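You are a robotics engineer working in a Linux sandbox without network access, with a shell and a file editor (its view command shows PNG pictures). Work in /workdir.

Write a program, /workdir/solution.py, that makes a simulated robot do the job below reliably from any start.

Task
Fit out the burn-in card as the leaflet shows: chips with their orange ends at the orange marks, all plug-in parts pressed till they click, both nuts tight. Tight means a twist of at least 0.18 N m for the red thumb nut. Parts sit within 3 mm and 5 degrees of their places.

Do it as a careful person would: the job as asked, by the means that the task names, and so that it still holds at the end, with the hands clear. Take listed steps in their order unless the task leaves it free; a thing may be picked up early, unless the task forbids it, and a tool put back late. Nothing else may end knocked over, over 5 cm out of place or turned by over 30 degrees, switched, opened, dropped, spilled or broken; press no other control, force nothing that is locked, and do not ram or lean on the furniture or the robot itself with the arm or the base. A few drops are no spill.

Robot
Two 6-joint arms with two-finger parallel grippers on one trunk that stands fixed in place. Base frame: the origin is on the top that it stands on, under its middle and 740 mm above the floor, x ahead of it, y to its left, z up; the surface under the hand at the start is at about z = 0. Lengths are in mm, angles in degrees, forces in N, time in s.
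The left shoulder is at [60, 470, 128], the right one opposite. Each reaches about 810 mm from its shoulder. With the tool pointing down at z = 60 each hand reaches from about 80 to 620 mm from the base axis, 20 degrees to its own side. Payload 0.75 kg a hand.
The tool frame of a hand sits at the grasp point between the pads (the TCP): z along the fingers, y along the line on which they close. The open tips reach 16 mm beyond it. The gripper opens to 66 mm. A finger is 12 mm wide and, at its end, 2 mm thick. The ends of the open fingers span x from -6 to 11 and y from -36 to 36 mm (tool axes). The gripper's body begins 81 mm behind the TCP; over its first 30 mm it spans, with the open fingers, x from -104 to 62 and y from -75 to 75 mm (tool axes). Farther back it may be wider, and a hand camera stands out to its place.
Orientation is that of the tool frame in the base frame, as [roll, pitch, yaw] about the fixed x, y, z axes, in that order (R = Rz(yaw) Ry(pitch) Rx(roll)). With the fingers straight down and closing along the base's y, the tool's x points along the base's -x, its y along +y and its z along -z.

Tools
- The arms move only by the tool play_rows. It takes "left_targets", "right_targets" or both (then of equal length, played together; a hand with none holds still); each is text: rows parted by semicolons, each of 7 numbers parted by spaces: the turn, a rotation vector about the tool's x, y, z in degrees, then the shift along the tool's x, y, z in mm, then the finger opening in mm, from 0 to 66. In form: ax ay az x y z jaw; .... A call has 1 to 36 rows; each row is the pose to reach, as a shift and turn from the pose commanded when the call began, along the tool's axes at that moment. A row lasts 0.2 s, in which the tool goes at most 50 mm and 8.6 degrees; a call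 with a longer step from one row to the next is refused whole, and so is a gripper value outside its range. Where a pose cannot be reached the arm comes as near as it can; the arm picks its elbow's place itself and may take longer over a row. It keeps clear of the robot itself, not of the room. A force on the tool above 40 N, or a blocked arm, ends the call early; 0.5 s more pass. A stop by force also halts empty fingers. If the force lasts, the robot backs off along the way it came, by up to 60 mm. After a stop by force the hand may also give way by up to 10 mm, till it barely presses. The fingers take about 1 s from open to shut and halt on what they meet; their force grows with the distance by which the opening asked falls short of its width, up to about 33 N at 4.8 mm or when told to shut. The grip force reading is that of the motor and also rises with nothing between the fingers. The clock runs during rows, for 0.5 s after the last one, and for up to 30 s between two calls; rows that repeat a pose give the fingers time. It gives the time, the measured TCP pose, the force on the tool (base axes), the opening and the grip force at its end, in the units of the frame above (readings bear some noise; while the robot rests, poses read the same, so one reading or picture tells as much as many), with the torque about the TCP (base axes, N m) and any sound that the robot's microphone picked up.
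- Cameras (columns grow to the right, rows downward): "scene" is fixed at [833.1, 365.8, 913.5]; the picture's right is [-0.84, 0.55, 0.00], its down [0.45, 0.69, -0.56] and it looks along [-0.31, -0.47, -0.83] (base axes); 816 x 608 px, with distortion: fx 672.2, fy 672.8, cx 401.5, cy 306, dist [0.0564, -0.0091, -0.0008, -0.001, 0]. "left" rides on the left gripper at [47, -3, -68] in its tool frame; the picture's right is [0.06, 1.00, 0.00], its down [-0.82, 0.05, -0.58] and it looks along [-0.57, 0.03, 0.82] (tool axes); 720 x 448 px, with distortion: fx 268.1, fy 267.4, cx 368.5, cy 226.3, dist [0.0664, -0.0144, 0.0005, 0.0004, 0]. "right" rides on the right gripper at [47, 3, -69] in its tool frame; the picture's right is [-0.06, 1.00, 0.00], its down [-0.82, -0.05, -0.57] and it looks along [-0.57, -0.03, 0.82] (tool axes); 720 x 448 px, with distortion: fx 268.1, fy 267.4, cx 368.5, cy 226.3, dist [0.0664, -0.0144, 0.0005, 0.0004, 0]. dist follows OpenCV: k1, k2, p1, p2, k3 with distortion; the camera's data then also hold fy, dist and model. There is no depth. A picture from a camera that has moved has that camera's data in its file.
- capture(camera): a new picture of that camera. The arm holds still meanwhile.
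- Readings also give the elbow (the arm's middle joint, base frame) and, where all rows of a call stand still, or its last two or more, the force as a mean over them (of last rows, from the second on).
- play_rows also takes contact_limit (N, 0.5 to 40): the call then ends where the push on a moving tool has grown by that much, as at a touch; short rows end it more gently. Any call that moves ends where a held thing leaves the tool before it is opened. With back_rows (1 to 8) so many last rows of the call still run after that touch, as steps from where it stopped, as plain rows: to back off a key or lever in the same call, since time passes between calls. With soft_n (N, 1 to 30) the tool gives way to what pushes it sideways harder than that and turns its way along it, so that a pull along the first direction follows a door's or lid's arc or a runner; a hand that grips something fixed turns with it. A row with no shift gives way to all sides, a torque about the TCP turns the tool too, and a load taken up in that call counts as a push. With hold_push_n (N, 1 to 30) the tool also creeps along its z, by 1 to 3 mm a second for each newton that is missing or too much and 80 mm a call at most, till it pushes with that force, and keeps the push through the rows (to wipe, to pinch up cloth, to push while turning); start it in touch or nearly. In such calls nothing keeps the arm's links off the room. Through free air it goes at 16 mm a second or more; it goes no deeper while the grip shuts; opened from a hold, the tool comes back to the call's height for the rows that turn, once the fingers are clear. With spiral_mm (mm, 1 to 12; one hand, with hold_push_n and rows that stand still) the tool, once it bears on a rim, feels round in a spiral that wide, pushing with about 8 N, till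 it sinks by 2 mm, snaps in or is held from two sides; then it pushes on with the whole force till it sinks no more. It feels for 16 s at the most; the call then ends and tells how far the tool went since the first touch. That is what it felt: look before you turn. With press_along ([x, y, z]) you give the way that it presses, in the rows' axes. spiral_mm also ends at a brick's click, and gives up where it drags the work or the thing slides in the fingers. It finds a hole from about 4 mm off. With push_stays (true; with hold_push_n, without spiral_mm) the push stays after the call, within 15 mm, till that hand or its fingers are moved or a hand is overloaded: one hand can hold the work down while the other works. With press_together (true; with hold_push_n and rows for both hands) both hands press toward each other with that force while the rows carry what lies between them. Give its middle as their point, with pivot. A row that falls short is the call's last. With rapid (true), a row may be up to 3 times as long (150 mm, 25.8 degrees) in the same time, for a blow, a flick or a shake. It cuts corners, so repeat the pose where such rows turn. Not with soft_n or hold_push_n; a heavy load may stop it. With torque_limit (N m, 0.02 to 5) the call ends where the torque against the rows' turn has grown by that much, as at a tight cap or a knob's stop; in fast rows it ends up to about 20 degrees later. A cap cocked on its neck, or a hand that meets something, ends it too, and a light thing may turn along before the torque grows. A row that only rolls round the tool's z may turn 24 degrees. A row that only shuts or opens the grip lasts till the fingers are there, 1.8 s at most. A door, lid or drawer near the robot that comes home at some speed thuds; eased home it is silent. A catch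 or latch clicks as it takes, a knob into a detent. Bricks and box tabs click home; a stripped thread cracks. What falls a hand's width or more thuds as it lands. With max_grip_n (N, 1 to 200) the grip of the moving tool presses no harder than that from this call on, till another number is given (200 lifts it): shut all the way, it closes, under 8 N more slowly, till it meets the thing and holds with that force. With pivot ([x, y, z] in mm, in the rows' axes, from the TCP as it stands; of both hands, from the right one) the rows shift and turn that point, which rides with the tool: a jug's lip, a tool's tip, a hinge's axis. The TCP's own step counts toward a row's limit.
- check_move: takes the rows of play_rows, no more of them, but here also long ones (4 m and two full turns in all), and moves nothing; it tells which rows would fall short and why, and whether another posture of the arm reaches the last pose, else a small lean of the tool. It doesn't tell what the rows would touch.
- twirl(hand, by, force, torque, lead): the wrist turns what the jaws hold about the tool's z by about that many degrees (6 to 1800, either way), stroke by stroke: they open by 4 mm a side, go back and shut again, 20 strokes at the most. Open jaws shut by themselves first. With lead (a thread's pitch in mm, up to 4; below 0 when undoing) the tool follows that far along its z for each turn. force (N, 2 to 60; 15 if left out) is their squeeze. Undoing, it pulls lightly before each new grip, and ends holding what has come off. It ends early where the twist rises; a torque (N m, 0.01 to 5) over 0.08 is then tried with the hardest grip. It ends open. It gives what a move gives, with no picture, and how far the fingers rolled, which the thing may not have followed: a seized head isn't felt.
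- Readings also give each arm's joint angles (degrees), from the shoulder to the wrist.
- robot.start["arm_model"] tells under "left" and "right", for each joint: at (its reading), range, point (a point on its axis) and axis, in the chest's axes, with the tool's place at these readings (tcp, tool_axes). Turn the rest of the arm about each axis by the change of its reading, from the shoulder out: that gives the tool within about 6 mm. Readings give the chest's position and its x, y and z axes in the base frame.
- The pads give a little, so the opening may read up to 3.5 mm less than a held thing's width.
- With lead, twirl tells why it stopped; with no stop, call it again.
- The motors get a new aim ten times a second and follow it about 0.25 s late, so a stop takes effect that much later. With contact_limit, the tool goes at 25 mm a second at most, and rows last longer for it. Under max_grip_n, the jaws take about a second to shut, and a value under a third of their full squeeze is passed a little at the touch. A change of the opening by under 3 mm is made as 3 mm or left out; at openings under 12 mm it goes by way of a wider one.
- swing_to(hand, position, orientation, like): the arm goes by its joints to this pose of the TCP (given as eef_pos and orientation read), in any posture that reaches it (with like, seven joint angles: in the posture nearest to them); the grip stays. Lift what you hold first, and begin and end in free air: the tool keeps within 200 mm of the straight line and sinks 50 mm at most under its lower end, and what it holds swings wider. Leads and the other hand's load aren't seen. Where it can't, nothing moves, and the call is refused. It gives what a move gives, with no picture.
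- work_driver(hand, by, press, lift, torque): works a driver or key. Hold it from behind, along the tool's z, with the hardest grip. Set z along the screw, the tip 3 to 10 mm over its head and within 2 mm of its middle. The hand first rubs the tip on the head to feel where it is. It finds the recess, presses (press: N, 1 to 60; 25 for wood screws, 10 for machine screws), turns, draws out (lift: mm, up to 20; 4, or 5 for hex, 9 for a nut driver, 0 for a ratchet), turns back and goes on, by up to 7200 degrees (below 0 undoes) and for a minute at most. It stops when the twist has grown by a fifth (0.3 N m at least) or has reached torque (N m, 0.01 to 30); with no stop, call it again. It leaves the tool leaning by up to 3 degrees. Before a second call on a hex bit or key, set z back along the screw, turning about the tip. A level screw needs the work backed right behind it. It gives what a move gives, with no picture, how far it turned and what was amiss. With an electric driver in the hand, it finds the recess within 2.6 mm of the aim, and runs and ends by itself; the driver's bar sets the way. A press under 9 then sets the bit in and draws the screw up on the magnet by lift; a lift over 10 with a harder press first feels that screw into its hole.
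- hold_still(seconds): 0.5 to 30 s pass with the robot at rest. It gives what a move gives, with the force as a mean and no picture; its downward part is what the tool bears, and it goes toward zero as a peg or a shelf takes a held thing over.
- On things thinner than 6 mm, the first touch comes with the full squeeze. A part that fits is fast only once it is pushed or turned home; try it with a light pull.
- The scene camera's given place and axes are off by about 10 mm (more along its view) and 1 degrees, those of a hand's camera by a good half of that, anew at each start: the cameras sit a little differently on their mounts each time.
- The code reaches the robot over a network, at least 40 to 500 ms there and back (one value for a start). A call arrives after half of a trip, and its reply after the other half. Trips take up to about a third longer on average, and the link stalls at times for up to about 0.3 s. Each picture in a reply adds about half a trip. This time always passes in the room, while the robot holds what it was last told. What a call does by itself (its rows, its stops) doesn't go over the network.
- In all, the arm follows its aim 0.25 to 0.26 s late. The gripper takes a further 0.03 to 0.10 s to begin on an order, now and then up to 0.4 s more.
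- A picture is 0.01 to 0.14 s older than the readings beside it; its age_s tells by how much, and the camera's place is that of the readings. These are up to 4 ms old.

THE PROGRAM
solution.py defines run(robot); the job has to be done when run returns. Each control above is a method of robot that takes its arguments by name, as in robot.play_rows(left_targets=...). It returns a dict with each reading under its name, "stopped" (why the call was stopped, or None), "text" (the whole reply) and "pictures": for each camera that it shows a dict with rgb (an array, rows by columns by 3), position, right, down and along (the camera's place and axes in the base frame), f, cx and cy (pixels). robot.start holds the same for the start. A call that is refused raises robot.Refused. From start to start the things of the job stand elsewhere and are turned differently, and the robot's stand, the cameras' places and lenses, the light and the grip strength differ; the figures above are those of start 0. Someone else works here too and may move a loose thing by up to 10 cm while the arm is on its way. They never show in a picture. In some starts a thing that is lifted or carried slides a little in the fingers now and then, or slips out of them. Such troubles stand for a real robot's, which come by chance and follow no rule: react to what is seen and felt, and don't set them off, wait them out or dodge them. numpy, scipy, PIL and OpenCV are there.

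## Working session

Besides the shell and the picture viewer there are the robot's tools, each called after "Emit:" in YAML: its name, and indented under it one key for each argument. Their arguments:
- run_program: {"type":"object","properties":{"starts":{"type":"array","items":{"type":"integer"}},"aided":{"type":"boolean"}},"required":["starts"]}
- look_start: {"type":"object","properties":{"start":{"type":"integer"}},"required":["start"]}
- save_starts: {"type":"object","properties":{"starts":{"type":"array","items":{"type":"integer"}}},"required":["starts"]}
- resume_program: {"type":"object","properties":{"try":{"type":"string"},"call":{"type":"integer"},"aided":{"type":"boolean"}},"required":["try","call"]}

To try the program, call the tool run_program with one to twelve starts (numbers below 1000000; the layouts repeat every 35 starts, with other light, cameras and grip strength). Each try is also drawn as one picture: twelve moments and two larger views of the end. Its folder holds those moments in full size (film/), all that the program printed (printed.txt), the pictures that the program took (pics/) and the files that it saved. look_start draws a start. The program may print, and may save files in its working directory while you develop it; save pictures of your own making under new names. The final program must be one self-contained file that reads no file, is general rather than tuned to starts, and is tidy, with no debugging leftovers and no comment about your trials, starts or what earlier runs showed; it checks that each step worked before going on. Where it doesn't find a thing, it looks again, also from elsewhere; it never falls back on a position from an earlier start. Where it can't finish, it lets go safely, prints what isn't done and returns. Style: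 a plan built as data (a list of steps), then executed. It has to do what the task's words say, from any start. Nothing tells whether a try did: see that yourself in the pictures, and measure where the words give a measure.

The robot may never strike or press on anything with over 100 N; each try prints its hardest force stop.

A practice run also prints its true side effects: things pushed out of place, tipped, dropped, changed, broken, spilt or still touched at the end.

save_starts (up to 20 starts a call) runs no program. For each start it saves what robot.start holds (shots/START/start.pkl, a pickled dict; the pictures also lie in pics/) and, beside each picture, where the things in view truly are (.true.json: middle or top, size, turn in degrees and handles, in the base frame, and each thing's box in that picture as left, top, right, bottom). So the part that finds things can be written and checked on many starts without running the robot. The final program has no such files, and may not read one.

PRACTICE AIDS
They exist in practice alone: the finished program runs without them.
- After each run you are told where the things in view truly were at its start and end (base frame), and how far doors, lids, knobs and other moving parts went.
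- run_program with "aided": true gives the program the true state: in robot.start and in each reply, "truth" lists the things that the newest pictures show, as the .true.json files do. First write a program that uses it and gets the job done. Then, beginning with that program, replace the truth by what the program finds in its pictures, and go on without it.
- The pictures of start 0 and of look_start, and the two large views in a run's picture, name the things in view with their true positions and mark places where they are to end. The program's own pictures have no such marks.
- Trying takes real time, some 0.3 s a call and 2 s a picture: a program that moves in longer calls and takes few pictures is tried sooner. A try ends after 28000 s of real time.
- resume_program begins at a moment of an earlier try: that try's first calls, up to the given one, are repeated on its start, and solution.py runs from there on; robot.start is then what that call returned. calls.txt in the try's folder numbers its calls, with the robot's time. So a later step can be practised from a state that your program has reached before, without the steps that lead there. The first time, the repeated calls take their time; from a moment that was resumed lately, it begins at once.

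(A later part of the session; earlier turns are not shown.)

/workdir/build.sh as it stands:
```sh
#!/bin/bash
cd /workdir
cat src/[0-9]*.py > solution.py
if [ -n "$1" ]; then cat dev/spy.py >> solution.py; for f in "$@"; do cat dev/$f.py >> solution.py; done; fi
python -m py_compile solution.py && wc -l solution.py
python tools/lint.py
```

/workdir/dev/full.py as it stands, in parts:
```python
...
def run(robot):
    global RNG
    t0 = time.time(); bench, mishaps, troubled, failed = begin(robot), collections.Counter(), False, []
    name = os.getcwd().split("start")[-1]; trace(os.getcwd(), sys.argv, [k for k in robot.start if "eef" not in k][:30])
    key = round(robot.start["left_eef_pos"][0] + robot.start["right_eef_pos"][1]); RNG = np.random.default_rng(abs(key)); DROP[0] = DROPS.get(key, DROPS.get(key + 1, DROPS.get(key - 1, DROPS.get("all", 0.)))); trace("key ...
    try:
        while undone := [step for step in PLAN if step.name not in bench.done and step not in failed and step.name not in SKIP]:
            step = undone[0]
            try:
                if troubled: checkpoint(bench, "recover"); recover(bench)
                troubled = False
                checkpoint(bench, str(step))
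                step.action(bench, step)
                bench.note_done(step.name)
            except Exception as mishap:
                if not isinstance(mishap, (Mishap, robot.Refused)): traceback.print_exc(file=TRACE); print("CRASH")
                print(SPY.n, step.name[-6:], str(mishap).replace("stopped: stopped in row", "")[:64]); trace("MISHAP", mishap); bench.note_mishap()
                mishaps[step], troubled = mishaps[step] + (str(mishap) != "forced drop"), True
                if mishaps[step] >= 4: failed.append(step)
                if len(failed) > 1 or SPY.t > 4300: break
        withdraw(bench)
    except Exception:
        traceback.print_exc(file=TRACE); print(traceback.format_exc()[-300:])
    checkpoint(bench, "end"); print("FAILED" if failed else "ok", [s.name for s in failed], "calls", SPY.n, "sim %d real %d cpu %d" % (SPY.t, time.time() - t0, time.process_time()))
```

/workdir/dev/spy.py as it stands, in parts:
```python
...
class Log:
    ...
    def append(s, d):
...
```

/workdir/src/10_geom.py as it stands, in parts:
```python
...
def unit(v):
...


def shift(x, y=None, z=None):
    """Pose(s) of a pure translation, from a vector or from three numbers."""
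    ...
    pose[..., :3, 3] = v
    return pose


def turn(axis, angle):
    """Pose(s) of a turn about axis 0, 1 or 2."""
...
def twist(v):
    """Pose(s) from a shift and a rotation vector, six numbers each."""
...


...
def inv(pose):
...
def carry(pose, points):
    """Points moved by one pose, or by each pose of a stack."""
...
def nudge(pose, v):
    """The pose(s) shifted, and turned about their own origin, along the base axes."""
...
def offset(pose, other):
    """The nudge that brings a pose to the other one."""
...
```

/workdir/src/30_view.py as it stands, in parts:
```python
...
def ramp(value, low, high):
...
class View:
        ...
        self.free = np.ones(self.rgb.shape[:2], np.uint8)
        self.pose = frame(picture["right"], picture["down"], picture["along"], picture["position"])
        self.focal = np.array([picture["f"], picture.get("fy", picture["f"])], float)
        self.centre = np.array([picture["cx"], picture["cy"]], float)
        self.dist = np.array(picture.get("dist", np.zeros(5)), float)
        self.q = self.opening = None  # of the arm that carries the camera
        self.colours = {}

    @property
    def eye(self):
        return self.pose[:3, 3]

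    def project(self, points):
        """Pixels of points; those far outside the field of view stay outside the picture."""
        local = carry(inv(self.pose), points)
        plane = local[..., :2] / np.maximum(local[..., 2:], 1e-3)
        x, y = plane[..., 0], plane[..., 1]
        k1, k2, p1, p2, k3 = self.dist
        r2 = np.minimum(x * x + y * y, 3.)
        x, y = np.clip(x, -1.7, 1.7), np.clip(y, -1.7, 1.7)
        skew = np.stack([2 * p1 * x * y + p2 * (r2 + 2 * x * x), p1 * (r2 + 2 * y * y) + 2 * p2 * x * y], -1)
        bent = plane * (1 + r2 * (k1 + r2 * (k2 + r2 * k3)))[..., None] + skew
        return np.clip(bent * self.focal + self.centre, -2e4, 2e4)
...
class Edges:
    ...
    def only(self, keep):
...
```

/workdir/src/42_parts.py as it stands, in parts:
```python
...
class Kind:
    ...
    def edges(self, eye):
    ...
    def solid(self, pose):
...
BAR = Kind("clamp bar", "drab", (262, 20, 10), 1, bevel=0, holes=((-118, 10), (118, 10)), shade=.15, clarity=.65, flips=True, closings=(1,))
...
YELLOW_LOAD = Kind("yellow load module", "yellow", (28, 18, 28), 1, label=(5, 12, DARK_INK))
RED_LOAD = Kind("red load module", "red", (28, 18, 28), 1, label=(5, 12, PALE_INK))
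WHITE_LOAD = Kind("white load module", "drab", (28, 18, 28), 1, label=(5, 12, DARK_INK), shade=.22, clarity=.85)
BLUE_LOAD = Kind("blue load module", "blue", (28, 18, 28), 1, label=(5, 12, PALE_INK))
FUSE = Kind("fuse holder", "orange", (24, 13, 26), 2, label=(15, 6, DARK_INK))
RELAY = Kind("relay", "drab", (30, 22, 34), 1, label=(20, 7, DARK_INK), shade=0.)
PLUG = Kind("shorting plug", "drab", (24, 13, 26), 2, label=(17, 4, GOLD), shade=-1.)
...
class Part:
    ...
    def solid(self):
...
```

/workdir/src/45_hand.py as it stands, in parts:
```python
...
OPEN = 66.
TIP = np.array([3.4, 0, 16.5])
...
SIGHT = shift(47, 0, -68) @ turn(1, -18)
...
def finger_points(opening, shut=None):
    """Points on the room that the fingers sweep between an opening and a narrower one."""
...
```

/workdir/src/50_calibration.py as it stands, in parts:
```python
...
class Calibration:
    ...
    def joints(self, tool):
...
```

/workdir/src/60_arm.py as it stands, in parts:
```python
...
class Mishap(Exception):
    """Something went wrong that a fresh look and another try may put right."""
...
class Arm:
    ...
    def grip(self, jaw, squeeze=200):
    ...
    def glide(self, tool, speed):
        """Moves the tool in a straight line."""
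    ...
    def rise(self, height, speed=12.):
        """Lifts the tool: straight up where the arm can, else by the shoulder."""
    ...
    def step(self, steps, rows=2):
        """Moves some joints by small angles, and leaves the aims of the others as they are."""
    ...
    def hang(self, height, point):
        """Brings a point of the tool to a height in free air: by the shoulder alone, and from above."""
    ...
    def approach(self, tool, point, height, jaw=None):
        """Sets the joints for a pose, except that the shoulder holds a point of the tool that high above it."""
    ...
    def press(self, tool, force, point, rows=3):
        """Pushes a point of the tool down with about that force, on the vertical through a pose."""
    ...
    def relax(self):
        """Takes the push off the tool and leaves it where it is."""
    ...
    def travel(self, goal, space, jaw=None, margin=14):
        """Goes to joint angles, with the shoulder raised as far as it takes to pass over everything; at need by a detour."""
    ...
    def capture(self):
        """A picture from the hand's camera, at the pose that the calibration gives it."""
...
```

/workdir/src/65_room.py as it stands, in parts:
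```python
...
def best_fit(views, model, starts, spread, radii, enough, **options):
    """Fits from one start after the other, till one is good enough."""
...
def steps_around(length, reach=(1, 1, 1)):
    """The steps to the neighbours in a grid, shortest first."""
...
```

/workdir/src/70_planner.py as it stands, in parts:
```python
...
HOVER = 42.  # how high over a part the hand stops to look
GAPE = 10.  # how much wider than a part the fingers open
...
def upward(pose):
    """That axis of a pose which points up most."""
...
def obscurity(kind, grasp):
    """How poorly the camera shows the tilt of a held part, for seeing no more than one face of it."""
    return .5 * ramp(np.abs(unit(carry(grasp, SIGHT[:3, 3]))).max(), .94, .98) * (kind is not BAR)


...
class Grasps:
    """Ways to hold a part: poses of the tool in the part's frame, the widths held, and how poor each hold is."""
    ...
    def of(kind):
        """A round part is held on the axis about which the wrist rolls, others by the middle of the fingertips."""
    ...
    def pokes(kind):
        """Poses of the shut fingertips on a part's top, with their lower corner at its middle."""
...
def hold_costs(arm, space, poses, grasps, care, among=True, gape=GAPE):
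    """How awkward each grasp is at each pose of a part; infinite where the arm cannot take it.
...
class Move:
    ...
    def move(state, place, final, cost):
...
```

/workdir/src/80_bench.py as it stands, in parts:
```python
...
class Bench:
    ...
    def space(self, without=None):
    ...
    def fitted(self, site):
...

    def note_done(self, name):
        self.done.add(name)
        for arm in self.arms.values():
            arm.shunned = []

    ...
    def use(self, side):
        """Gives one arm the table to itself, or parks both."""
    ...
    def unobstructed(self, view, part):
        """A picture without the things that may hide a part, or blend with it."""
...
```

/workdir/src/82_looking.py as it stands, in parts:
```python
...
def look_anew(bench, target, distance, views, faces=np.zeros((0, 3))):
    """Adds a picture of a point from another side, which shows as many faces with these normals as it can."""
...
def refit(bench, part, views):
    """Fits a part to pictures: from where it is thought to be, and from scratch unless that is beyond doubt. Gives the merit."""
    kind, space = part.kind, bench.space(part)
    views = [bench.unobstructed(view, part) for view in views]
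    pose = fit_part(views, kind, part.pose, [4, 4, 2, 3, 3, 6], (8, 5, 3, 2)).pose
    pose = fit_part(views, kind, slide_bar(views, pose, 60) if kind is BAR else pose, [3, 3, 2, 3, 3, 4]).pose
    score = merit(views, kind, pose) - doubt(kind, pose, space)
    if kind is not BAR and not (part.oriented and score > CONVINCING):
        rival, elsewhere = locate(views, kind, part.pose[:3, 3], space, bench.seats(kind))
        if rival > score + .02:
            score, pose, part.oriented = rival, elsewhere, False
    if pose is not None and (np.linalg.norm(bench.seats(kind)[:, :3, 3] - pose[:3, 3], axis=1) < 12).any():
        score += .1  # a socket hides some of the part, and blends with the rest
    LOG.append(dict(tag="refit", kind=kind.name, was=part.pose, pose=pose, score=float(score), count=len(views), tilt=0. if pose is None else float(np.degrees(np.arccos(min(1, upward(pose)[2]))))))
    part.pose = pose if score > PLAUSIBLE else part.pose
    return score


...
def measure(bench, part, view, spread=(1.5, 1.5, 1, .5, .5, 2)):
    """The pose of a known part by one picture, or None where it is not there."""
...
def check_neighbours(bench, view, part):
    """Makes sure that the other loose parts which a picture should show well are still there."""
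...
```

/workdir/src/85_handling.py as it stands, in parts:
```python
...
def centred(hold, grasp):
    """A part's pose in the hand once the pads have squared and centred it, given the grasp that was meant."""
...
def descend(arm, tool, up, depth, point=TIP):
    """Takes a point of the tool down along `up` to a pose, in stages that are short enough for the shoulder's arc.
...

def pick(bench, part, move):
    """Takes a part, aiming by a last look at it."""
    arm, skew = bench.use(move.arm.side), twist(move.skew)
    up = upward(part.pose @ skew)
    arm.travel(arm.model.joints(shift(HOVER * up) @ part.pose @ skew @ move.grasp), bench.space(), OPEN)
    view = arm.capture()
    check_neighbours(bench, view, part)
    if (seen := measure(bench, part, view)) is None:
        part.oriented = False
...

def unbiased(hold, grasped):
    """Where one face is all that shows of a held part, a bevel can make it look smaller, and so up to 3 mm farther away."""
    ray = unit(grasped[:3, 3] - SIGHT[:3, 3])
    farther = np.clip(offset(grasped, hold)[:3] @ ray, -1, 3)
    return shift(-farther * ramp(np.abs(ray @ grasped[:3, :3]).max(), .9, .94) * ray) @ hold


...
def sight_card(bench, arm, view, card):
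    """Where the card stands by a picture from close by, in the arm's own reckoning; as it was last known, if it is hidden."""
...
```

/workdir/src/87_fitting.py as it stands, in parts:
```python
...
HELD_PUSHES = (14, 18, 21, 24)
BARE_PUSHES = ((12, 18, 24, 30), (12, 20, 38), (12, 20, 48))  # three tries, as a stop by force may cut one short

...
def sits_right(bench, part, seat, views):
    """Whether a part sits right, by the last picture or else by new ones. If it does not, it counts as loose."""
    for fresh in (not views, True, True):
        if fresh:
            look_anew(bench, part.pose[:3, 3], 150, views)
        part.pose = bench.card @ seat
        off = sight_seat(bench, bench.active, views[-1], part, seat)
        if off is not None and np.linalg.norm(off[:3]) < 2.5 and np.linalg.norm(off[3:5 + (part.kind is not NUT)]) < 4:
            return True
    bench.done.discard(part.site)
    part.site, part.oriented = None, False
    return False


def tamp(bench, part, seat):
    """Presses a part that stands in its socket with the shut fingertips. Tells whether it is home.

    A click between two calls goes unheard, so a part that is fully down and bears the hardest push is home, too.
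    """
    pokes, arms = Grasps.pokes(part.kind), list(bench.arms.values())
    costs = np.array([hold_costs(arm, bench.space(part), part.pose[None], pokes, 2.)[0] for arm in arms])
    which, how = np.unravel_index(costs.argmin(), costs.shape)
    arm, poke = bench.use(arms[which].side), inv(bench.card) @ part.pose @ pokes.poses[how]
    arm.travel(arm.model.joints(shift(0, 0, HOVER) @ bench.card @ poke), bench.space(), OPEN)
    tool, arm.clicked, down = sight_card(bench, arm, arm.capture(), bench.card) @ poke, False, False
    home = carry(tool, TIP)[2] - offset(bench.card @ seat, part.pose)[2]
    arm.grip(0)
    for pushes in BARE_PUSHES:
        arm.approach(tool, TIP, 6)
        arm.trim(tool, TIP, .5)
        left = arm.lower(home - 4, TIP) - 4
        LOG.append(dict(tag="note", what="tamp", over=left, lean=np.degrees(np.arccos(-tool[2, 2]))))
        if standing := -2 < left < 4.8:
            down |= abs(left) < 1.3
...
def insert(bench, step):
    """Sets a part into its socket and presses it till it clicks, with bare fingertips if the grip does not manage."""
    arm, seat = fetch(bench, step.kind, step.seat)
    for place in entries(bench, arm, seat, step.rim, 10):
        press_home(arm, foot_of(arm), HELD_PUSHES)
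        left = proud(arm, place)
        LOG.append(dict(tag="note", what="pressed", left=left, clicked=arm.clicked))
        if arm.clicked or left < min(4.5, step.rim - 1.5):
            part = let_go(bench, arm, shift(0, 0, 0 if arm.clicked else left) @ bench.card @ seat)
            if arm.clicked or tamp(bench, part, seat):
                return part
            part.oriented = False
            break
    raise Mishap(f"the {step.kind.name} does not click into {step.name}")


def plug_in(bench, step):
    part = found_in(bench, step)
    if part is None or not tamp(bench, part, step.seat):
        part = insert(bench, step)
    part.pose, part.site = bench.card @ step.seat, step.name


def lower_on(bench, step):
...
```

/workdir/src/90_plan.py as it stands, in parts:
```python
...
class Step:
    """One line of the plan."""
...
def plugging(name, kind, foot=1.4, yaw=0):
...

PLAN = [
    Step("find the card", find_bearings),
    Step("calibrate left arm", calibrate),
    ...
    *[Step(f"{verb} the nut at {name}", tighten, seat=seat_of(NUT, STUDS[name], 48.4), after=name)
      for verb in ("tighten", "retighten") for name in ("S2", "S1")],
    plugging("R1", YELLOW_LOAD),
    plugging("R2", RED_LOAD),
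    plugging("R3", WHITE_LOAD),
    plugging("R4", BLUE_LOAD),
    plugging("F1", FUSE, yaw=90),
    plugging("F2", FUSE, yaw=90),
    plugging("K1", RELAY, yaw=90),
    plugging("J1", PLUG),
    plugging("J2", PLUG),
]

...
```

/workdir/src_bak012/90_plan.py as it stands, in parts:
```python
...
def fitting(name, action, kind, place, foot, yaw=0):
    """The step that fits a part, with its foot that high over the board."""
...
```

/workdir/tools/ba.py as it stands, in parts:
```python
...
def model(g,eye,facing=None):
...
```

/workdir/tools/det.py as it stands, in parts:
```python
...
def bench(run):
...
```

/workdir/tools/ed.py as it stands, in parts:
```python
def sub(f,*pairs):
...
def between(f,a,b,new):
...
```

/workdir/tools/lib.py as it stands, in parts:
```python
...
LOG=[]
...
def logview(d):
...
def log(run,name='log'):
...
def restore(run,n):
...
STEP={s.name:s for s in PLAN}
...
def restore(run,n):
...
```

```bash
cd /workdir/tools; cat > e_.py <<'EOF'
from lib import *
for kind in (PLUG,RELAY,BLUE_LOAD):
    G=Grasps.of(kind); c=collections.Counter()
    for P,w in zip(G.poses,G.widths):
        if P[2,2]>-.45 or abs(P[2,1])>.2: continue
        eye=carry(P,SIGHT[:3,3]); u=np.abs(unit(eye)); lean=np.degrees(np.arctan2(P[2,0],-P[2,2]))
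        c[int(w),int(round(lean)),len(kind.edges(eye).points),int(u.argmax()),round(u.max()*50)/50]+=1
    rows=collections.defaultdict(list)
    for k,v in sorted(c.items()): rows[k[:2]].append('%d/%s%.2f'%(k[2],'xyz'[k[3]],k[4]))
    print(kind.name)
    for k,v in rows.items(): print('  ',k,*v)
EOF
python3 e_.py; cat plan3.py | head -40
```

```text
shorting plug
   (13, -60) 20/x1.00
   (13, -45) 20/x0.94 20/x0.96 23/x0.92 23/x0.94
   (13, -30) 35/x0.80 35/x0.82 35/x0.84 35/x0.86
   (13, -15) 35/z0.70 35/z0.72 35/z0.74 35/z0.76 35/z0.78
   (13, 0) 23/z0.92 25/z0.90 27/z0.90 29/z0.90 31/z0.88 33/z0.88 35/z0.86 35/z0.88
   (13, 15) 18/z0.96 18/z0.98
   (13, 30) 18/z1.00
   (13, 45) 18/z0.94 18/z0.96 19/z0.94 21/z0.94
   (13, 60) 35/z0.82 35/z0.84 35/z0.86 35/z0.88
   (24, -60) 26/y1.00
   (24, -45) 26/y0.94 26/y0.96 32/y0.92 32/y0.94
   (24, -30) 38/y0.80 38/y0.82 38/y0.84 38/y0.86
   (24, -15) 38/z0.70 38/z0.72 38/z0.74 38/z0.76 38/z0.78
   (24, 0) 38/z0.86 38/z0.88 38/z0.90 38/z0.92
   (24, 15) 18/z0.96 18/z0.98
   (24, 30) 18/z1.00
   (24, 45) 18/z0.96 24/z0.94 24/z0.96
   (24, 60) 38/z0.82 38/z0.84 38/z0.86 38/z0.88
relay
   (22, -60) 30/x1.00
   (22, -45) 30/x0.92 30/x0.94 30/x0.96
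   (22, -30) 50/x0.86 52/x0.80 52/x0.82 52/x0.84 52/x0.86
   (22, -15) 52/z0.70 52/z0.72 52/z0.74 52/z0.76 52/z0.78
   (22, 0) 34/z0.92 38/z0.90 40/z0.90 42/z0.90 44/z0.88 46/z0.88 48/z0.88 50/z0.86
   (22, 15) 28/z0.96 28/z0.98
   (22, 30) 28/z1.00
   (22, 45) 28/z0.94 28/z0.96
   (22, 60) 50/z0.88 52/z0.82 52/z0.84 52/z0.86
   (30, -60) 34/y1.00
   (30, -45) 34/y0.92 34/y0.94 34/y0.96
   (30, -30) 54/y0.80 54/y0.82 54/y0.84 54/y0.86
   (30, -15) 54/z0.70 54/z0.72 54/z0.74 54/z0.76 54/z0.78
   (30, 0) 46/z0.92 48/z0.90 50/z0.90 52/z0.90 54/z0.86 54/z0.88
   (30, 15) 28/z0.96 28/z0.98
   (30, 30) 28/z1.00
   (30, 45) 28/z0.94 28/z0.96 36/z0.94
   (30, 60) 54/z0.82 54/z0.84 54/z0.86 54/z0.88
blue load module
   (18, -60) 24/x1.00
   (18, -45) 24/x0.94 24/x0.96 29/x0.92 29/x0.94
   (18, -30) 43/x0.80 43/x0.82 43/x0.84 43/x0.86
   (18, -15) 43/z0.70 43/z0.72 43/z0.74 43/z0.76 43/z0.78
   (18, 0) 29/z0.92 31/z0.90 33/z0.90 35/z0.90 37/z0.88 39/z0.88 41/z0.88 43/z0.86
   (18, 15) 24/z0.96 24/z0.98
   (18, 30) 24/z1.00
   (18, 45) 24/z0.94 24/z0.96
   (18, 60) 43/z0.82 43/z0.84 43/z0.86 43/z0.88
   (28, -60) 28/y1.00
   (28, -45) 28/y0.94 28/y0.96 35/y0.92
   (28, -30) 45/y0.80 45/y0.82 45/y0.84 45/y0.86
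   (28, -15) 45/z0.70 45/z0.72 45/z0.74 45/z0.76 45/z0.78
   (28, 0) 41/z0.92 43/z0.90 45/z0.86 45/z0.88 45/z0.90
   (28, 15) 24/z0.96 24/z0.98
   (28, 30) 24/z1.00
   (28, 45) 24/z0.96 31/z0.94 31/z0.96
   (28, 60) 45/z0.82 45/z0.84 45/z0.86 45/z0.88
from lib import *
seen=set()
for run in sys.argv[1:]:
    s=[s for n,s in records(f'/workdir/runs/{run}/states.pkl') if n=='chip at U1'][0]; b=restore(run,s['n']); b.parts=[]
    key=tuple((b.card[:2,3]/25).round())
    if key in seen: continue
    seen.add(key); out=[]
    for st in PLAN:
        if st.kind is None: continue
        G=Grasps.of(st.kind); goals=b.card@st.seat@st.kind.equals; best=None
        for a in b.arms.values():
            C=hold_costs(a,b.space(),goals,G,1.); i,j=np.unravel_index(C.argmin(),C.shape); T=goals[i]@G.poses[j]
            if best is None or C[i,j]<best[0]: best=(C[i,j],a.side[0],np.degrees(np.arccos(np.clip(-T[2,2],-1,1))),a.model.joints(T)[2])
        out.append('%s:%s%d/%.1f'%(st.name[-2:],best[1],round(best[2]),best[0])); b.parts.append(Part(st.kind,goals[0],True,st.name))
        if st.name=='S2':
            for site in ('S1','S2'):
                nut=[p for p in b.parts if p.site==site][0]
                lean, azimuth = (v.ravel() for v in np.meshgrid(np.arange(0, 21, 2), np.arange(0, 360, 20)))
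                stances = shift(.3 * lean[:, None] * Z) @ turn(2, azimuth) @ turn(1, 180 + lean) @ shift(-AXLE)
                stud, space, options = (*STUDS[nut.site], AXLE_HEIGHT), b.space(nut), []
                for arm in b.arms.values():
                    q = arm.model.joints(shift(carry(b.card, stud)) @ stances) * (1 - ROLL)
                    for k in np.nonzero(within_limits(q, 4))[0]:
                        options.append((lean[k] + 20 * stretch(q[k]) + 8 * ramp(q[k, 4], 30, 8), arm, q[k],lean[k]))
                for c, arm, q,l in sorted(options, key=lambda option: option[0]):
                    frames = arm.model.frames(q + np.arange(0, 360, 30)[:, None] * ROLL)
                    if (space.clearance(frames, finger_points(NUT.size[0] + GAPE)[:1], 0) > 0).all(): out.append(f'[{site} {arm.side[0]}{l}]'); break
                else: out.append(f'[{site} NONE]')
    print(run,b.card[:2,3].round(),' '.join(out))
```

```bash
cd /workdir; rm -rf src_bak029; cp -r src src_bak029; cd tools; cat > e_.py <<'EOF'
from ed import *
sub('42_parts.py',('''    @property
    def foot(self):''','''    @property
    def slim(self):
        """Whether it topples easily."""
        return self.size[2] > 1.8 * self.size[1]

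    @property
    def foot(self):'''))
sub('70_planner.py',('''    return .5 * ramp(np.abs(unit(carry(grasp, SIGHT[:3, 3]))).max(), .94, .98) * (kind is not BAR)''',
'''    squareness = np.abs(unit(carry(grasp, SIGHT[:3, 3]))).max()
    return .5 * ramp(squareness, .94, .98) * (kind is not BAR) + ramp(squareness, .93, .95) * kind.slim'''))
sub('82_looking.py',('''axis=1) < 12).any():
        score += .1  # a socket hides some of the part, and blends with the rest''','''axis=1) < 30).any():
        score += .1  # sockets hide some of the part, and blend with the rest'''))
between('85_handling.py','def pick(bench, part, move):','def unbiased(','''def close_on(arm, part, seen, tool, up, width, gape):
    """Lowers the open fingers along `up` around a part that was seen at a pose, and shuts them on it."""
    depth = part.kind.solid(seen)[:, 2].max() - carry(tool, finger_points(0))[:, 2].min()
    arm.approach(tool, TIP, depth + 4, width + gape)
    left = descend(arm, tool, up, depth)
    if left < -1.5:
        arm.hang(carry(tool, TIP)[2], TIP)
    LOG.append(dict(tag="note", what="pick", error=offset(tool @ shift(TIP), arm.tool @ shift(TIP)), depth=depth))
    if left > 2.5:
        part.oriented = False
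        raise Mishap(f"the fingers met something beside the {part.kind.name}")
    arm.grip(0)
    if not -5 < arm.width - width < 2.5 + max(gape - GAPE, 0):
        arm.grip(max(arm.width, width) + GAPE)
        part.oriented = False
        raise Mishap(f"the fingers did not close on the {part.kind.name} as they should")


def pick(bench, part, move):
    """Takes a part, aiming by a last look at it."""
    arm, skew = bench.use(move.arm.side), twist(move.skew)
    up = upward(part.pose @ skew)
    arm.travel(arm.model.joints(shift(HOVER * up) @ part.pose @ skew @ move.grasp), bench.space(), OPEN)
    view = arm.capture()
    check_neighbours(bench, view, part)
    if (seen := measure(bench, part, view)) is None:
        part.oriented = False
        raise Mishap(f"the {part.kind.name} is not where it was")
    tool = seen @ skew @ move.grasp
    close_on(arm, part, seen, tool, up, move.width, move.gape)
    arm.part, arm.held_width, arm.clicked = part, move.width, False
    arm.grasped = arm.hold = centred(inv(arm.tool) @ seen @ skew, move.grasp)
    bench.parts.remove(part)
    if part.kind is BAR and 12 < seen[2, 3] < 30 and not bench.fixtures:
        bench.fixtures.append(BAR.solid(shift(0, 0, -BAR.size[2]) @ seen))  # its supports
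    arm.glide(shift(HOVER * up) @ tool, 12)


''')
sub('80_bench.py',('''    def note_done(self, name):''','''    def unfit(self, part):
        """Notes that a part does not sit on the card as it should."""
        self.done.discard(part.site)
        part.site, part.oriented = None, False

    def retrying(self):
        """Whether something has gone wrong in the step at hand."""
        return any(arm.shunned for arm in self.arms.values())

    def note_done(self, name):'''))
sub('87_fitting.py',('''    bench.done.discard(part.site)
    part.site, part.oriented = None, False
    return False
''','''    bench.unfit(part)
    return False


def poise(bench, part, grasps, care, gape=GAPE):
    """Brings an open hand over a part on the card, for the best of some grasps. Gives the arm, that grasp, and the card as seen."""
    arms = list(bench.arms.values())
    costs = np.array([hold_costs(arm, bench.space(part), part.pose[None], grasps, care, gape=gape)[0] for arm in arms])
    if np.isinf(costs).all():
        raise Mishap(f"no hand can get at the {part.kind.name}")
    which, how = np.unravel_index(costs.argmin(), costs.shape)
    arm = bench.use(arms[which].side)
    arm.travel(arm.model.joints(shift(0, 0, HOVER) @ part.pose @ grasps.poses[how]), bench.space(), OPEN)
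    return arm, how, sight_card(bench, arm, arm.capture(), bench.card)
'''),
('''    pokes, arms = Grasps.pokes(part.kind), list(bench.arms.values())
    costs = np.array([hold_costs(arm, bench.space(part), part.pose[None], pokes, 2.)[0] for arm in arms])
    which, how = np.unravel_index(costs.argmin(), costs.shape)
    arm, poke = bench.use(arms[which].side), inv(bench.card) @ part.pose @ pokes.poses[how]
    arm.travel(arm.model.joints(shift(0, 0, HOVER) @ bench.card @ poke), bench.space(), OPEN)
    tool, arm.clicked, down = sight_card(bench, arm, arm.capture(), bench.card) @ poke, False, False
''','''    pokes = Grasps.pokes(part.kind)
    arm, how, card = poise(bench, part, pokes, 2.)
    tool, arm.clicked, down = card @ inv(bench.card) @ part.pose @ pokes.poses[how], False, False
'''),
('''        if arm.clicked or left < min(4.5, step.rim - 1.5):
''','''        if arm.clicked or left < min(4.5, step.rim - 1.5):
            if step.kind.slim and not (arm.clicked or bench.retrying()):
                break  # it may only seem to be in, and would then topple; a new grasp will tell
'''),
('''    part.pose, part.site = bench.card @ step.seat, step.name

''','''    part.pose, part.site, part.seat = bench.card @ step.seat, step.name, step.seat


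def lean_of(pose):
    return np.degrees(np.arccos(min(pose[2, 2], 1)))


def sight_stance(bench, part):
    """The pose in the card's frame of a plugged-in part, which can lean about its foot. If it is not there, it counts as loose."""
    kind, lever, views, on_card = part.kind, np.eye(6), [], []
    lever[0, 4], lever[1, 3] = np.radians([-kind.foot, kind.foot])
    spread = lever @ np.diag([.8, .8, 1, 5, 5, 2]) ** 2 @ lever.T
    starts = nudge(part.seat, np.pad(steps_around(6, (1, 1, 0)), ((0, 0), (3, 0))) @ lever.T)

    def over_socket(eye):
        edges = kind.edges(eye)
        return edges.only(edges.points[:, 2] > kind.foot + 8)

    for count in range(4):
        look_anew(bench, part.pose[:3, 3], 135, views)
        card = sight_card(bench, bench.active, views[-1], bench.card)
        on_card.append(bench.unobstructed(views[-1], part))
        on_card[-1].pose = inv(card) @ views[-1].pose
        fit = best_fit(on_card[-2:], over_socket, starts, spread, (4, 3, 2, 2), 1, least=4., prior=part.seat)
        LOG.append(dict(tag="note", what="stance", off=offset(part.seat, fit.pose), hits=fit.hits, seen=fit.seen))
        if fit.hits > 18 and fit.share > (.6 if count else .8) and (count or lean_of(fit.pose) < 2):
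            return fit.pose
    bench.unfit(part)
    raise Mishap(f"the {kind.name} is not in its socket")


def straighten(bench, part, stance):
    """Grips a part that leans in its socket, and moves the hand till it stands upright. Pads square it best by its leaning sides."""
    grasps, gape = Grasps.of(part.kind), GAPE - 2
    squaring = np.abs((part.seat @ grasps.poses)[:, :2, 1] @ unit(stance[:2, 2]))
    arm, how, card = poise(bench, part, Grasps(grasps.poses, grasps.widths, grasps.flaws - 2 * squaring), 1., gape)
    grasp, width = grasps.poses[how], grasps.widths[how]
    aside = carry(stance @ grasp, TIP) - carry(part.seat @ grasp, TIP)
    close_on(arm, part, card @ stance, card @ shift(aside * (1, 1, 0)) @ part.seat @ grasp, Z, width, gape)
    arm.press(card @ part.seat @ inv(centred(inv(arm.tool) @ card @ stance, grasp)), 15, TIP)
    LOG.append(dict(tag="note", what="straighten", side=arm.side, width=width, squaring=squaring[how], error=offset(card @ part.seat @ inv(centred(inv(card @ shift(aside * (1, 1, 0)) @ part.seat @ grasp) @ card @ stance, grasp)) @ shift(TIP), arm.tool @ shift(TIP))))
    arm.relax()
    arm.grip(width + gape)
    arm.rise(HOVER, 8)


def set_upright(bench, step):
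    """A part can click home leaning, or be brushed later."""
    part = bench.fitted(step.after)
    for allowed in (3, 3.3, 3.7) if not bench.retrying() else (4.3, 4.3):
        stance = sight_stance(bench, part)
        if lean_of(stance) < allowed:
            return
        straighten(bench, part, stance)
    raise Mishap(f"the {part.kind.name} leans in its socket")

'''))
sub('90_plan.py',('''PLAN = [
''','''TALL_PLUG_INS = [
    plugging("R1", YELLOW_LOAD),
    plugging("R2", RED_LOAD),
    plugging("R3", WHITE_LOAD),
    plugging("R4", BLUE_LOAD),
    plugging("F1", FUSE, yaw=90),
    plugging("F2", FUSE, yaw=90),
    plugging("K1", RELAY, yaw=90),
    plugging("J1", PLUG),
    plugging("J2", PLUG),
]
PLAN = [
'''),('''for name in ("S2", "S1")],
    plugging("R1", YELLOW_LOAD),
    plugging("R2", RED_LOAD),
    plugging("R3", WHITE_LOAD),
    plugging("R4", BLUE_LOAD),
    plugging("F1", FUSE, yaw=90),
    plugging("F2", FUSE, yaw=90),
    plugging("K1", RELAY, yaw=90),
    plugging("J1", PLUG),
    plugging("J2", PLUG),
''','''for name in ("S2", "S1")],
    *[step for fitting in TALL_PLUG_INS for step in (fitting, Step(f"check {fitting.name}", set_upright, after=fitting.name))],
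    *[Step(f"recheck {fitting.name}", set_upright, after=fitting.name) for fitting in TALL_PLUG_INS],
'''))
EOF
python3 e_.py; cd ..; rm -f resume.txt; ./build.sh full; sed -n 60,94p src/30_view.py; cat tools/ed.py
```

```text
2840 solution.py
undefined {} attrs {'ravel': 725}
unused []
        skew = np.stack([2 * p1 * x * y + p2 * (r2 + 2 * x * x), p1 * (r2 + 2 * y * y) + 2 * p2 * x * y], -1)
        bent = plane * (1 + r2 * (k1 + r2 * (k2 + r2 * k3)))[..., None] + skew
        return np.clip(bent * self.focal + self.centre, -2e4, 2e4)

    def rays(self, pixels):
        plane = (np.asarray(pixels, float) - self.centre) / self.focal
        plane = cv2.undistortPoints(plane.reshape(-1, 1, 2), np.eye(3), self.dist).reshape(plane.shape)
        return np.concatenate([plane, np.ones(plane.shape[:-1] + (1,))], -1) @ self.pose[:3, :3].T

    def at_height(self, pixels, z):
        rays = self.rays(pixels)
        return self.eye + rays * ((z - self.eye[2]) / np.minimum(rays[..., 2:], -1e-3))

    def sample(self, pixels, image=None, nearest=False):
        image = self.smooth if image is None else image
        grid = np.asarray(pixels, np.float32)
        flat = grid.reshape(-1, grid.shape[-2] if grid.ndim > 1 else 1, 2)
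        out = cv2.remap(image, flat, None, cv2.INTER_NEAREST if nearest else cv2.INTER_LINEAR)
        return out.reshape(grid.shape[:-1] + image.shape[2:])

    def shows(self, points):
        return self.sample(self.project(points), self.free, nearest=True) > 0

    def unmasked(self, pose):
        view = copy.copy(self)
        view.pose, view.free = pose, np.ones_like(self.free)
        return view

    def without(self, solids, margin=0):
        """The same picture with the pixels of these solids left out, and so many more around them."""
        view = copy.copy(self)
        view.free = self.free.copy()
        for solid in solids:
            if (outline := self.outline(solid)) is not None:
                cv2.fillConvexPoly(view.free, outline, 0, shift=4)
def sub(f,*pairs):
    p='/workdir/src/'+f if '/' not in f else '/workdir/'+f; s=open(p).read()
    for a,b in pairs:
        assert a in s,(f,a); s=s.replace(a,b)
    open(p,'w').write(s)
def between(f,a,b,new):
    p='/workdir/src/'+f if '/' not in f else '/workdir/'+f; s=open(p).read(); i=s.index(a); j=len(s) if b is None else s.index(b,i+1)
    open(p,'w').write(s[:i]+new+s[j:])
```

```bash
cd /workdir; cat runs/02[4568]*/trace.txt | grep MISHAP | sed 's/^[0-9]* [0-9]*s MISHAP //; s/[0-9.]\+/N/g' | sed -E 's/(chip|heat sink|clamp bar|thumb nut|[a-z]+ load module|fuse holder|relay|shorting plug)/P/; s/(left|right) arm/arm/' | cut -c1-90 | sort | uniq -c | sort -rn | head -30; grep -c "FORCED" runs/*/trace.txt | grep -v ":0"; grep -l "slipped\|left the tool\|leaves\|has left" runs/02[4568]*/trace.txt | wc -l; ls -d runs/02[4568]* | wc -l
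```

```text
     24 the P is not where it was
     23 no hand can get at the P
     16 the arm was stopped: stopped in row N (right hand): the held thing left the tool; the comm
     13 the fingers met something beside the P
     13 the P does not line up with its place
      7 the card is not where it was
      7 the arm was stopped: stopped in row N (left hand): the force on the tool passed its limit 
      7 the arm did not get where it was sent
      6 the P meets something over its place
      6 the P has slid too far in the fingers
      5 the fingers met something beside the nut
      5 a part is not where it was
      4 the P does not click into JN
      4 something lies where the P was to be set down
      3 the arm was stopped: stopped in row N (left hand): the held thing left the tool; the comma
      3 a P has shifted
      3 'NoneType' object is not subscriptable
      2 there is no clear way for the arm
      2 the arm was stopped: stopped in row N (right hand): the force on the tool passed its limit
      2 the arm cannot reach that far
      2 the P does not go down at the top of UN
      2 the P does not click into UN
      1 the fingers did not close on the P as they should
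      1 the arm was stopped: stopped in row N (right hand): the arm was blocked (upper arm on some
      1 the P is not to be found
      1 the P does not go down at the studs
      1 the P does not go down at SN
      1 the P does not click into RN
runs/022_start10/trace.txt:3
runs/022_start11/trace.txt:8
runs/022_start9/trace.txt:4
22
47
```

```bash
cd /workdir; grep -B6 "MISHAP 'NoneType" runs/02[4568]*/trace.txt | cut -c1-170 | grep -v "\^" | head -8; cd tools; cat > e_.py <<'EOF'
from ed import *
sub('87_fitting.py',('''BARE_PUSHES = (''','''LEANS = (3, 3.3, 3.7), (4.3, 4.3)  # the degrees that pass from one look at a part to the next: at first, and after a mishap
BARE_PUSHES = ('''),('(3, 3.3, 3.7) if not bench.retrying() else (4.3, 4.3)','LEANS[bench.retrying()]'))
EOF
python3 e_.py; cat > e_.py <<'EOF'
from lib import *
L=log('029_start39'); V=[d for d in L if d['tag']=='view' and d['who']=='look_at']
b=restore('028_start39',1799)
for name,ns in (('R3',(1801,1806)),('K1',(1822,1827,1829)),('K1',(1885,1887))):
    it=iter([logview(d) for d in V if d['n'] in ns])
    def look_anew(bench,t,dist,views): views.append(next(it))
    part=b.fitted(name); part.seat=STEP[name].seat; t=time.time()
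    s=sight_stance(b,part); print(name,lean_of(s),[(d['off'],d['hits'],d['seen']) for d in LOG if d.get('what')=='stance'],time.time()-t); LOG.clear()
    if ns[0]==1822: lean=s
for a in b.arms.values():
    a.travel=lambda q,*x,a=a: setattr(a,'q',q); a.capture=lambda: None
    a.press=lambda T,f,p,a=a: print('press',offset(a.tool@shift(TIP),T@shift(TIP))); a.relax=lambda:0; a.grip=lambda w:print('grip',w); a.rise=lambda *x:0
def sight_card(b,a,v,c): return c
def close_on(arm,part,seen,tool,up,w,g): arm.q=arm.model.joints(tool); print(arm.side,w,tool[:3,1],tool[:3,2])
straighten(b,part,lean); print(LOG)
straighten(b,part,part.seat@shift(0,0,-17)@turn(1,7)@shift(0,0,17))
EOF
python3 e_.py
```

```text
runs/024_start13/trace.txt-    LOG.append(dict(tag="refit", kind=kind.name, was=part.pose, pose=pose, score=float(score), count=len(views), tilt=float(np.degrees(np.arcco
runs/024_start13/trace.txt-                                                                                                                                               
runs/024_start13/trace.txt-  File "solution.py", line 1375, in upward
runs/024_start13/trace.txt-    axis = np.abs(pose[2, :3]).argmax()
runs/024_start13/trace.txt-TypeError: 'NoneType' object is not subscriptable
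runs/024_start13/trace.txt:2143 3915s MISHAP 'NoneType' object is not subscriptable
--
runs/026_start40/trace.txt-    LOG.append(dict(tag="refit", kind=kind.name, was=part.pose, pose=pose, score=float(score), count=len(views), tilt=0. if pose is None else fTraceback (most recent call last):
  File "/workdir/tools/e_.py", line 8, in <module>
    s=sight_stance(b,part); print(name,lean_of(s),[(d['off'],d['hits'],d['seen']) for d in LOG if d.get('what')=='stance'],time.time()-t); LOG.clear()
  File "/workdir/src/87_fitting.py", line 188, in sight_stance
    look_anew(bench, part.pose[:3, 3], 135, views)
    ~~~~~~~~~^^^^^^^^^^^^^^^^^^^^^^^^^^^^^^^^^^^^^
  File "/workdir/src/82_looking.py", line 32, in look_anew
    views.append(look_at(bench, target, distance, rate))
                 ~~~~~~~^^^^^^^^^^^^^^^^^^^^^^^^^^^^^^^
  File "/workdir/src/82_looking.py", line 22, in look_at
    bench.use(arm.side).travel(q, space, OPEN)
    ~~~~~~~~~~~~~~~~~~~~~~~~~~^^^^^^^^^^^^^^^^
  File "/workdir/src/60_arm.py", line 265, in travel
    self.follow(np.vstack([np.linspace(a, b, 4)[1:] for a, b in zip([self.q, *path], path)]), 32. if self.part else 45., jaw)
    ~~~~~~~~~~~^^^^^^^^^^^^^^^^^^^^^^^^^^^^^^^^^^^^^^^^^^^^^^^^^^^^^^^^^^^^^^^^^^^^^^^^^^^^^^^^^^^^^^^^^^^^^^^^^^^^^^^^^^^^^^
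  File "/workdir/src/60_arm.py", line 132, in follow
    self.play(aims, jaw, rest=1)
    ~~~~~~~~~^^^^^^^^^^^^^^^^^^^
  File "/workdir/src/60_arm.py", line 97, in play
    self.read(self.robot.play_rows(**{f"{self.side}_targets": rows}, **options))
              ^^^^^^^^^^^^^^^^^^^^
AttributeError: 'NoneType' object has no attribute 'play_rows'
```

```bash
cd /workdir; grep -A12 "Traceback" runs/026_start40/trace.txt | cut -c1-130 | grep -v "\^" | tail -5; cd tools; sed -i 's/^    def look_anew(bench,t,dist,views): views.append(next(it))/    import lib; lib.look_anew=lambda bench,t,dist,views: views.append(next(it))/; s/^def sight_card(b,a,v,c): return c/lib.sight_card=lambda b,a,v,c: c/; s/^straighten(b,part,lean)/lib.close_on=close_on; straighten(b,part,lean)/' e_.py; python3 e_.py
```

```text
  File "solution.py", line 2288, in insert
    arm, seat = fetch(bench, step.kind, step.seat)
  File "solution.py", line 2129, in fetch
    if not inspect(bench, part):
  File "solution.py", line 1834, in inspect
R3 1.8321188153639405 [(array([ 0.62,  0.2 ,  1.09, -1.78, -0.44,  0.18]), 28, 34)] 0.058113813400268555
K1 6.279236068854266 [(array([-1.45,  0.16,  0.42, -0.84, -6.4 , -0.12]), 33, 34), (array([-1.43, -0.25,  0.95, -0.49, -6.26, -0.09]), 53, 68)] 0.15036749839782715
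K1 0.748387722631966 [(array([ 0.06, -0.07,  0.61, -0.62, -0.41,  0.17]), 34, 34)] 0.05858922004699707
left 22.0 [-1.    0.01  0.  ] [-0.01 -0.71 -0.71]
press [ 1.1   0.27 -0.93  0.49 -0.01  0.  ]
grip 30.0
[{'tag': 'note', 'what': 'straighten', 'side': 'left', 'width': np.float64(22.0), 'squaring': np.float64(0.9969331567264628), 'error': array([-1.1 , -0.27,  0.93, -0.49,  0.01, -0.  ])}]
left 30.0 [-0.01 -1.    0.  ] [ 0.5  -0.01 -0.87]
press [-0.02 -1.71  0.13 -0.    0.    0.  ]
grip 38.0
```

```bash
cd /workdir; echo 'LEANS = (1.7, 3.3, 3.7), (4.3, 4.3)' > dev/strict.py; ./build.sh full strict; sed -i 's/SPY.t > 4300/SPY.t > 4800/' dev/full.py; ./build.sh full strict; tail -3 solution.py | cut -c1-100
```

```text
2842 solution.py
undefined {} attrs {'ravel': 725}
unused []
2842 solution.py
undefined {} attrs {'ravel': 725}
unused []
        traceback.print_exc(file=TRACE); print(traceback.format_exc()[-300:])
    checkpoint(bench, "end"); print("FAILED" if failed else "ok", [s.name for s in failed], "calls",
LEANS = (1.7, 3.3, 3.7), (4.3, 4.3)
```

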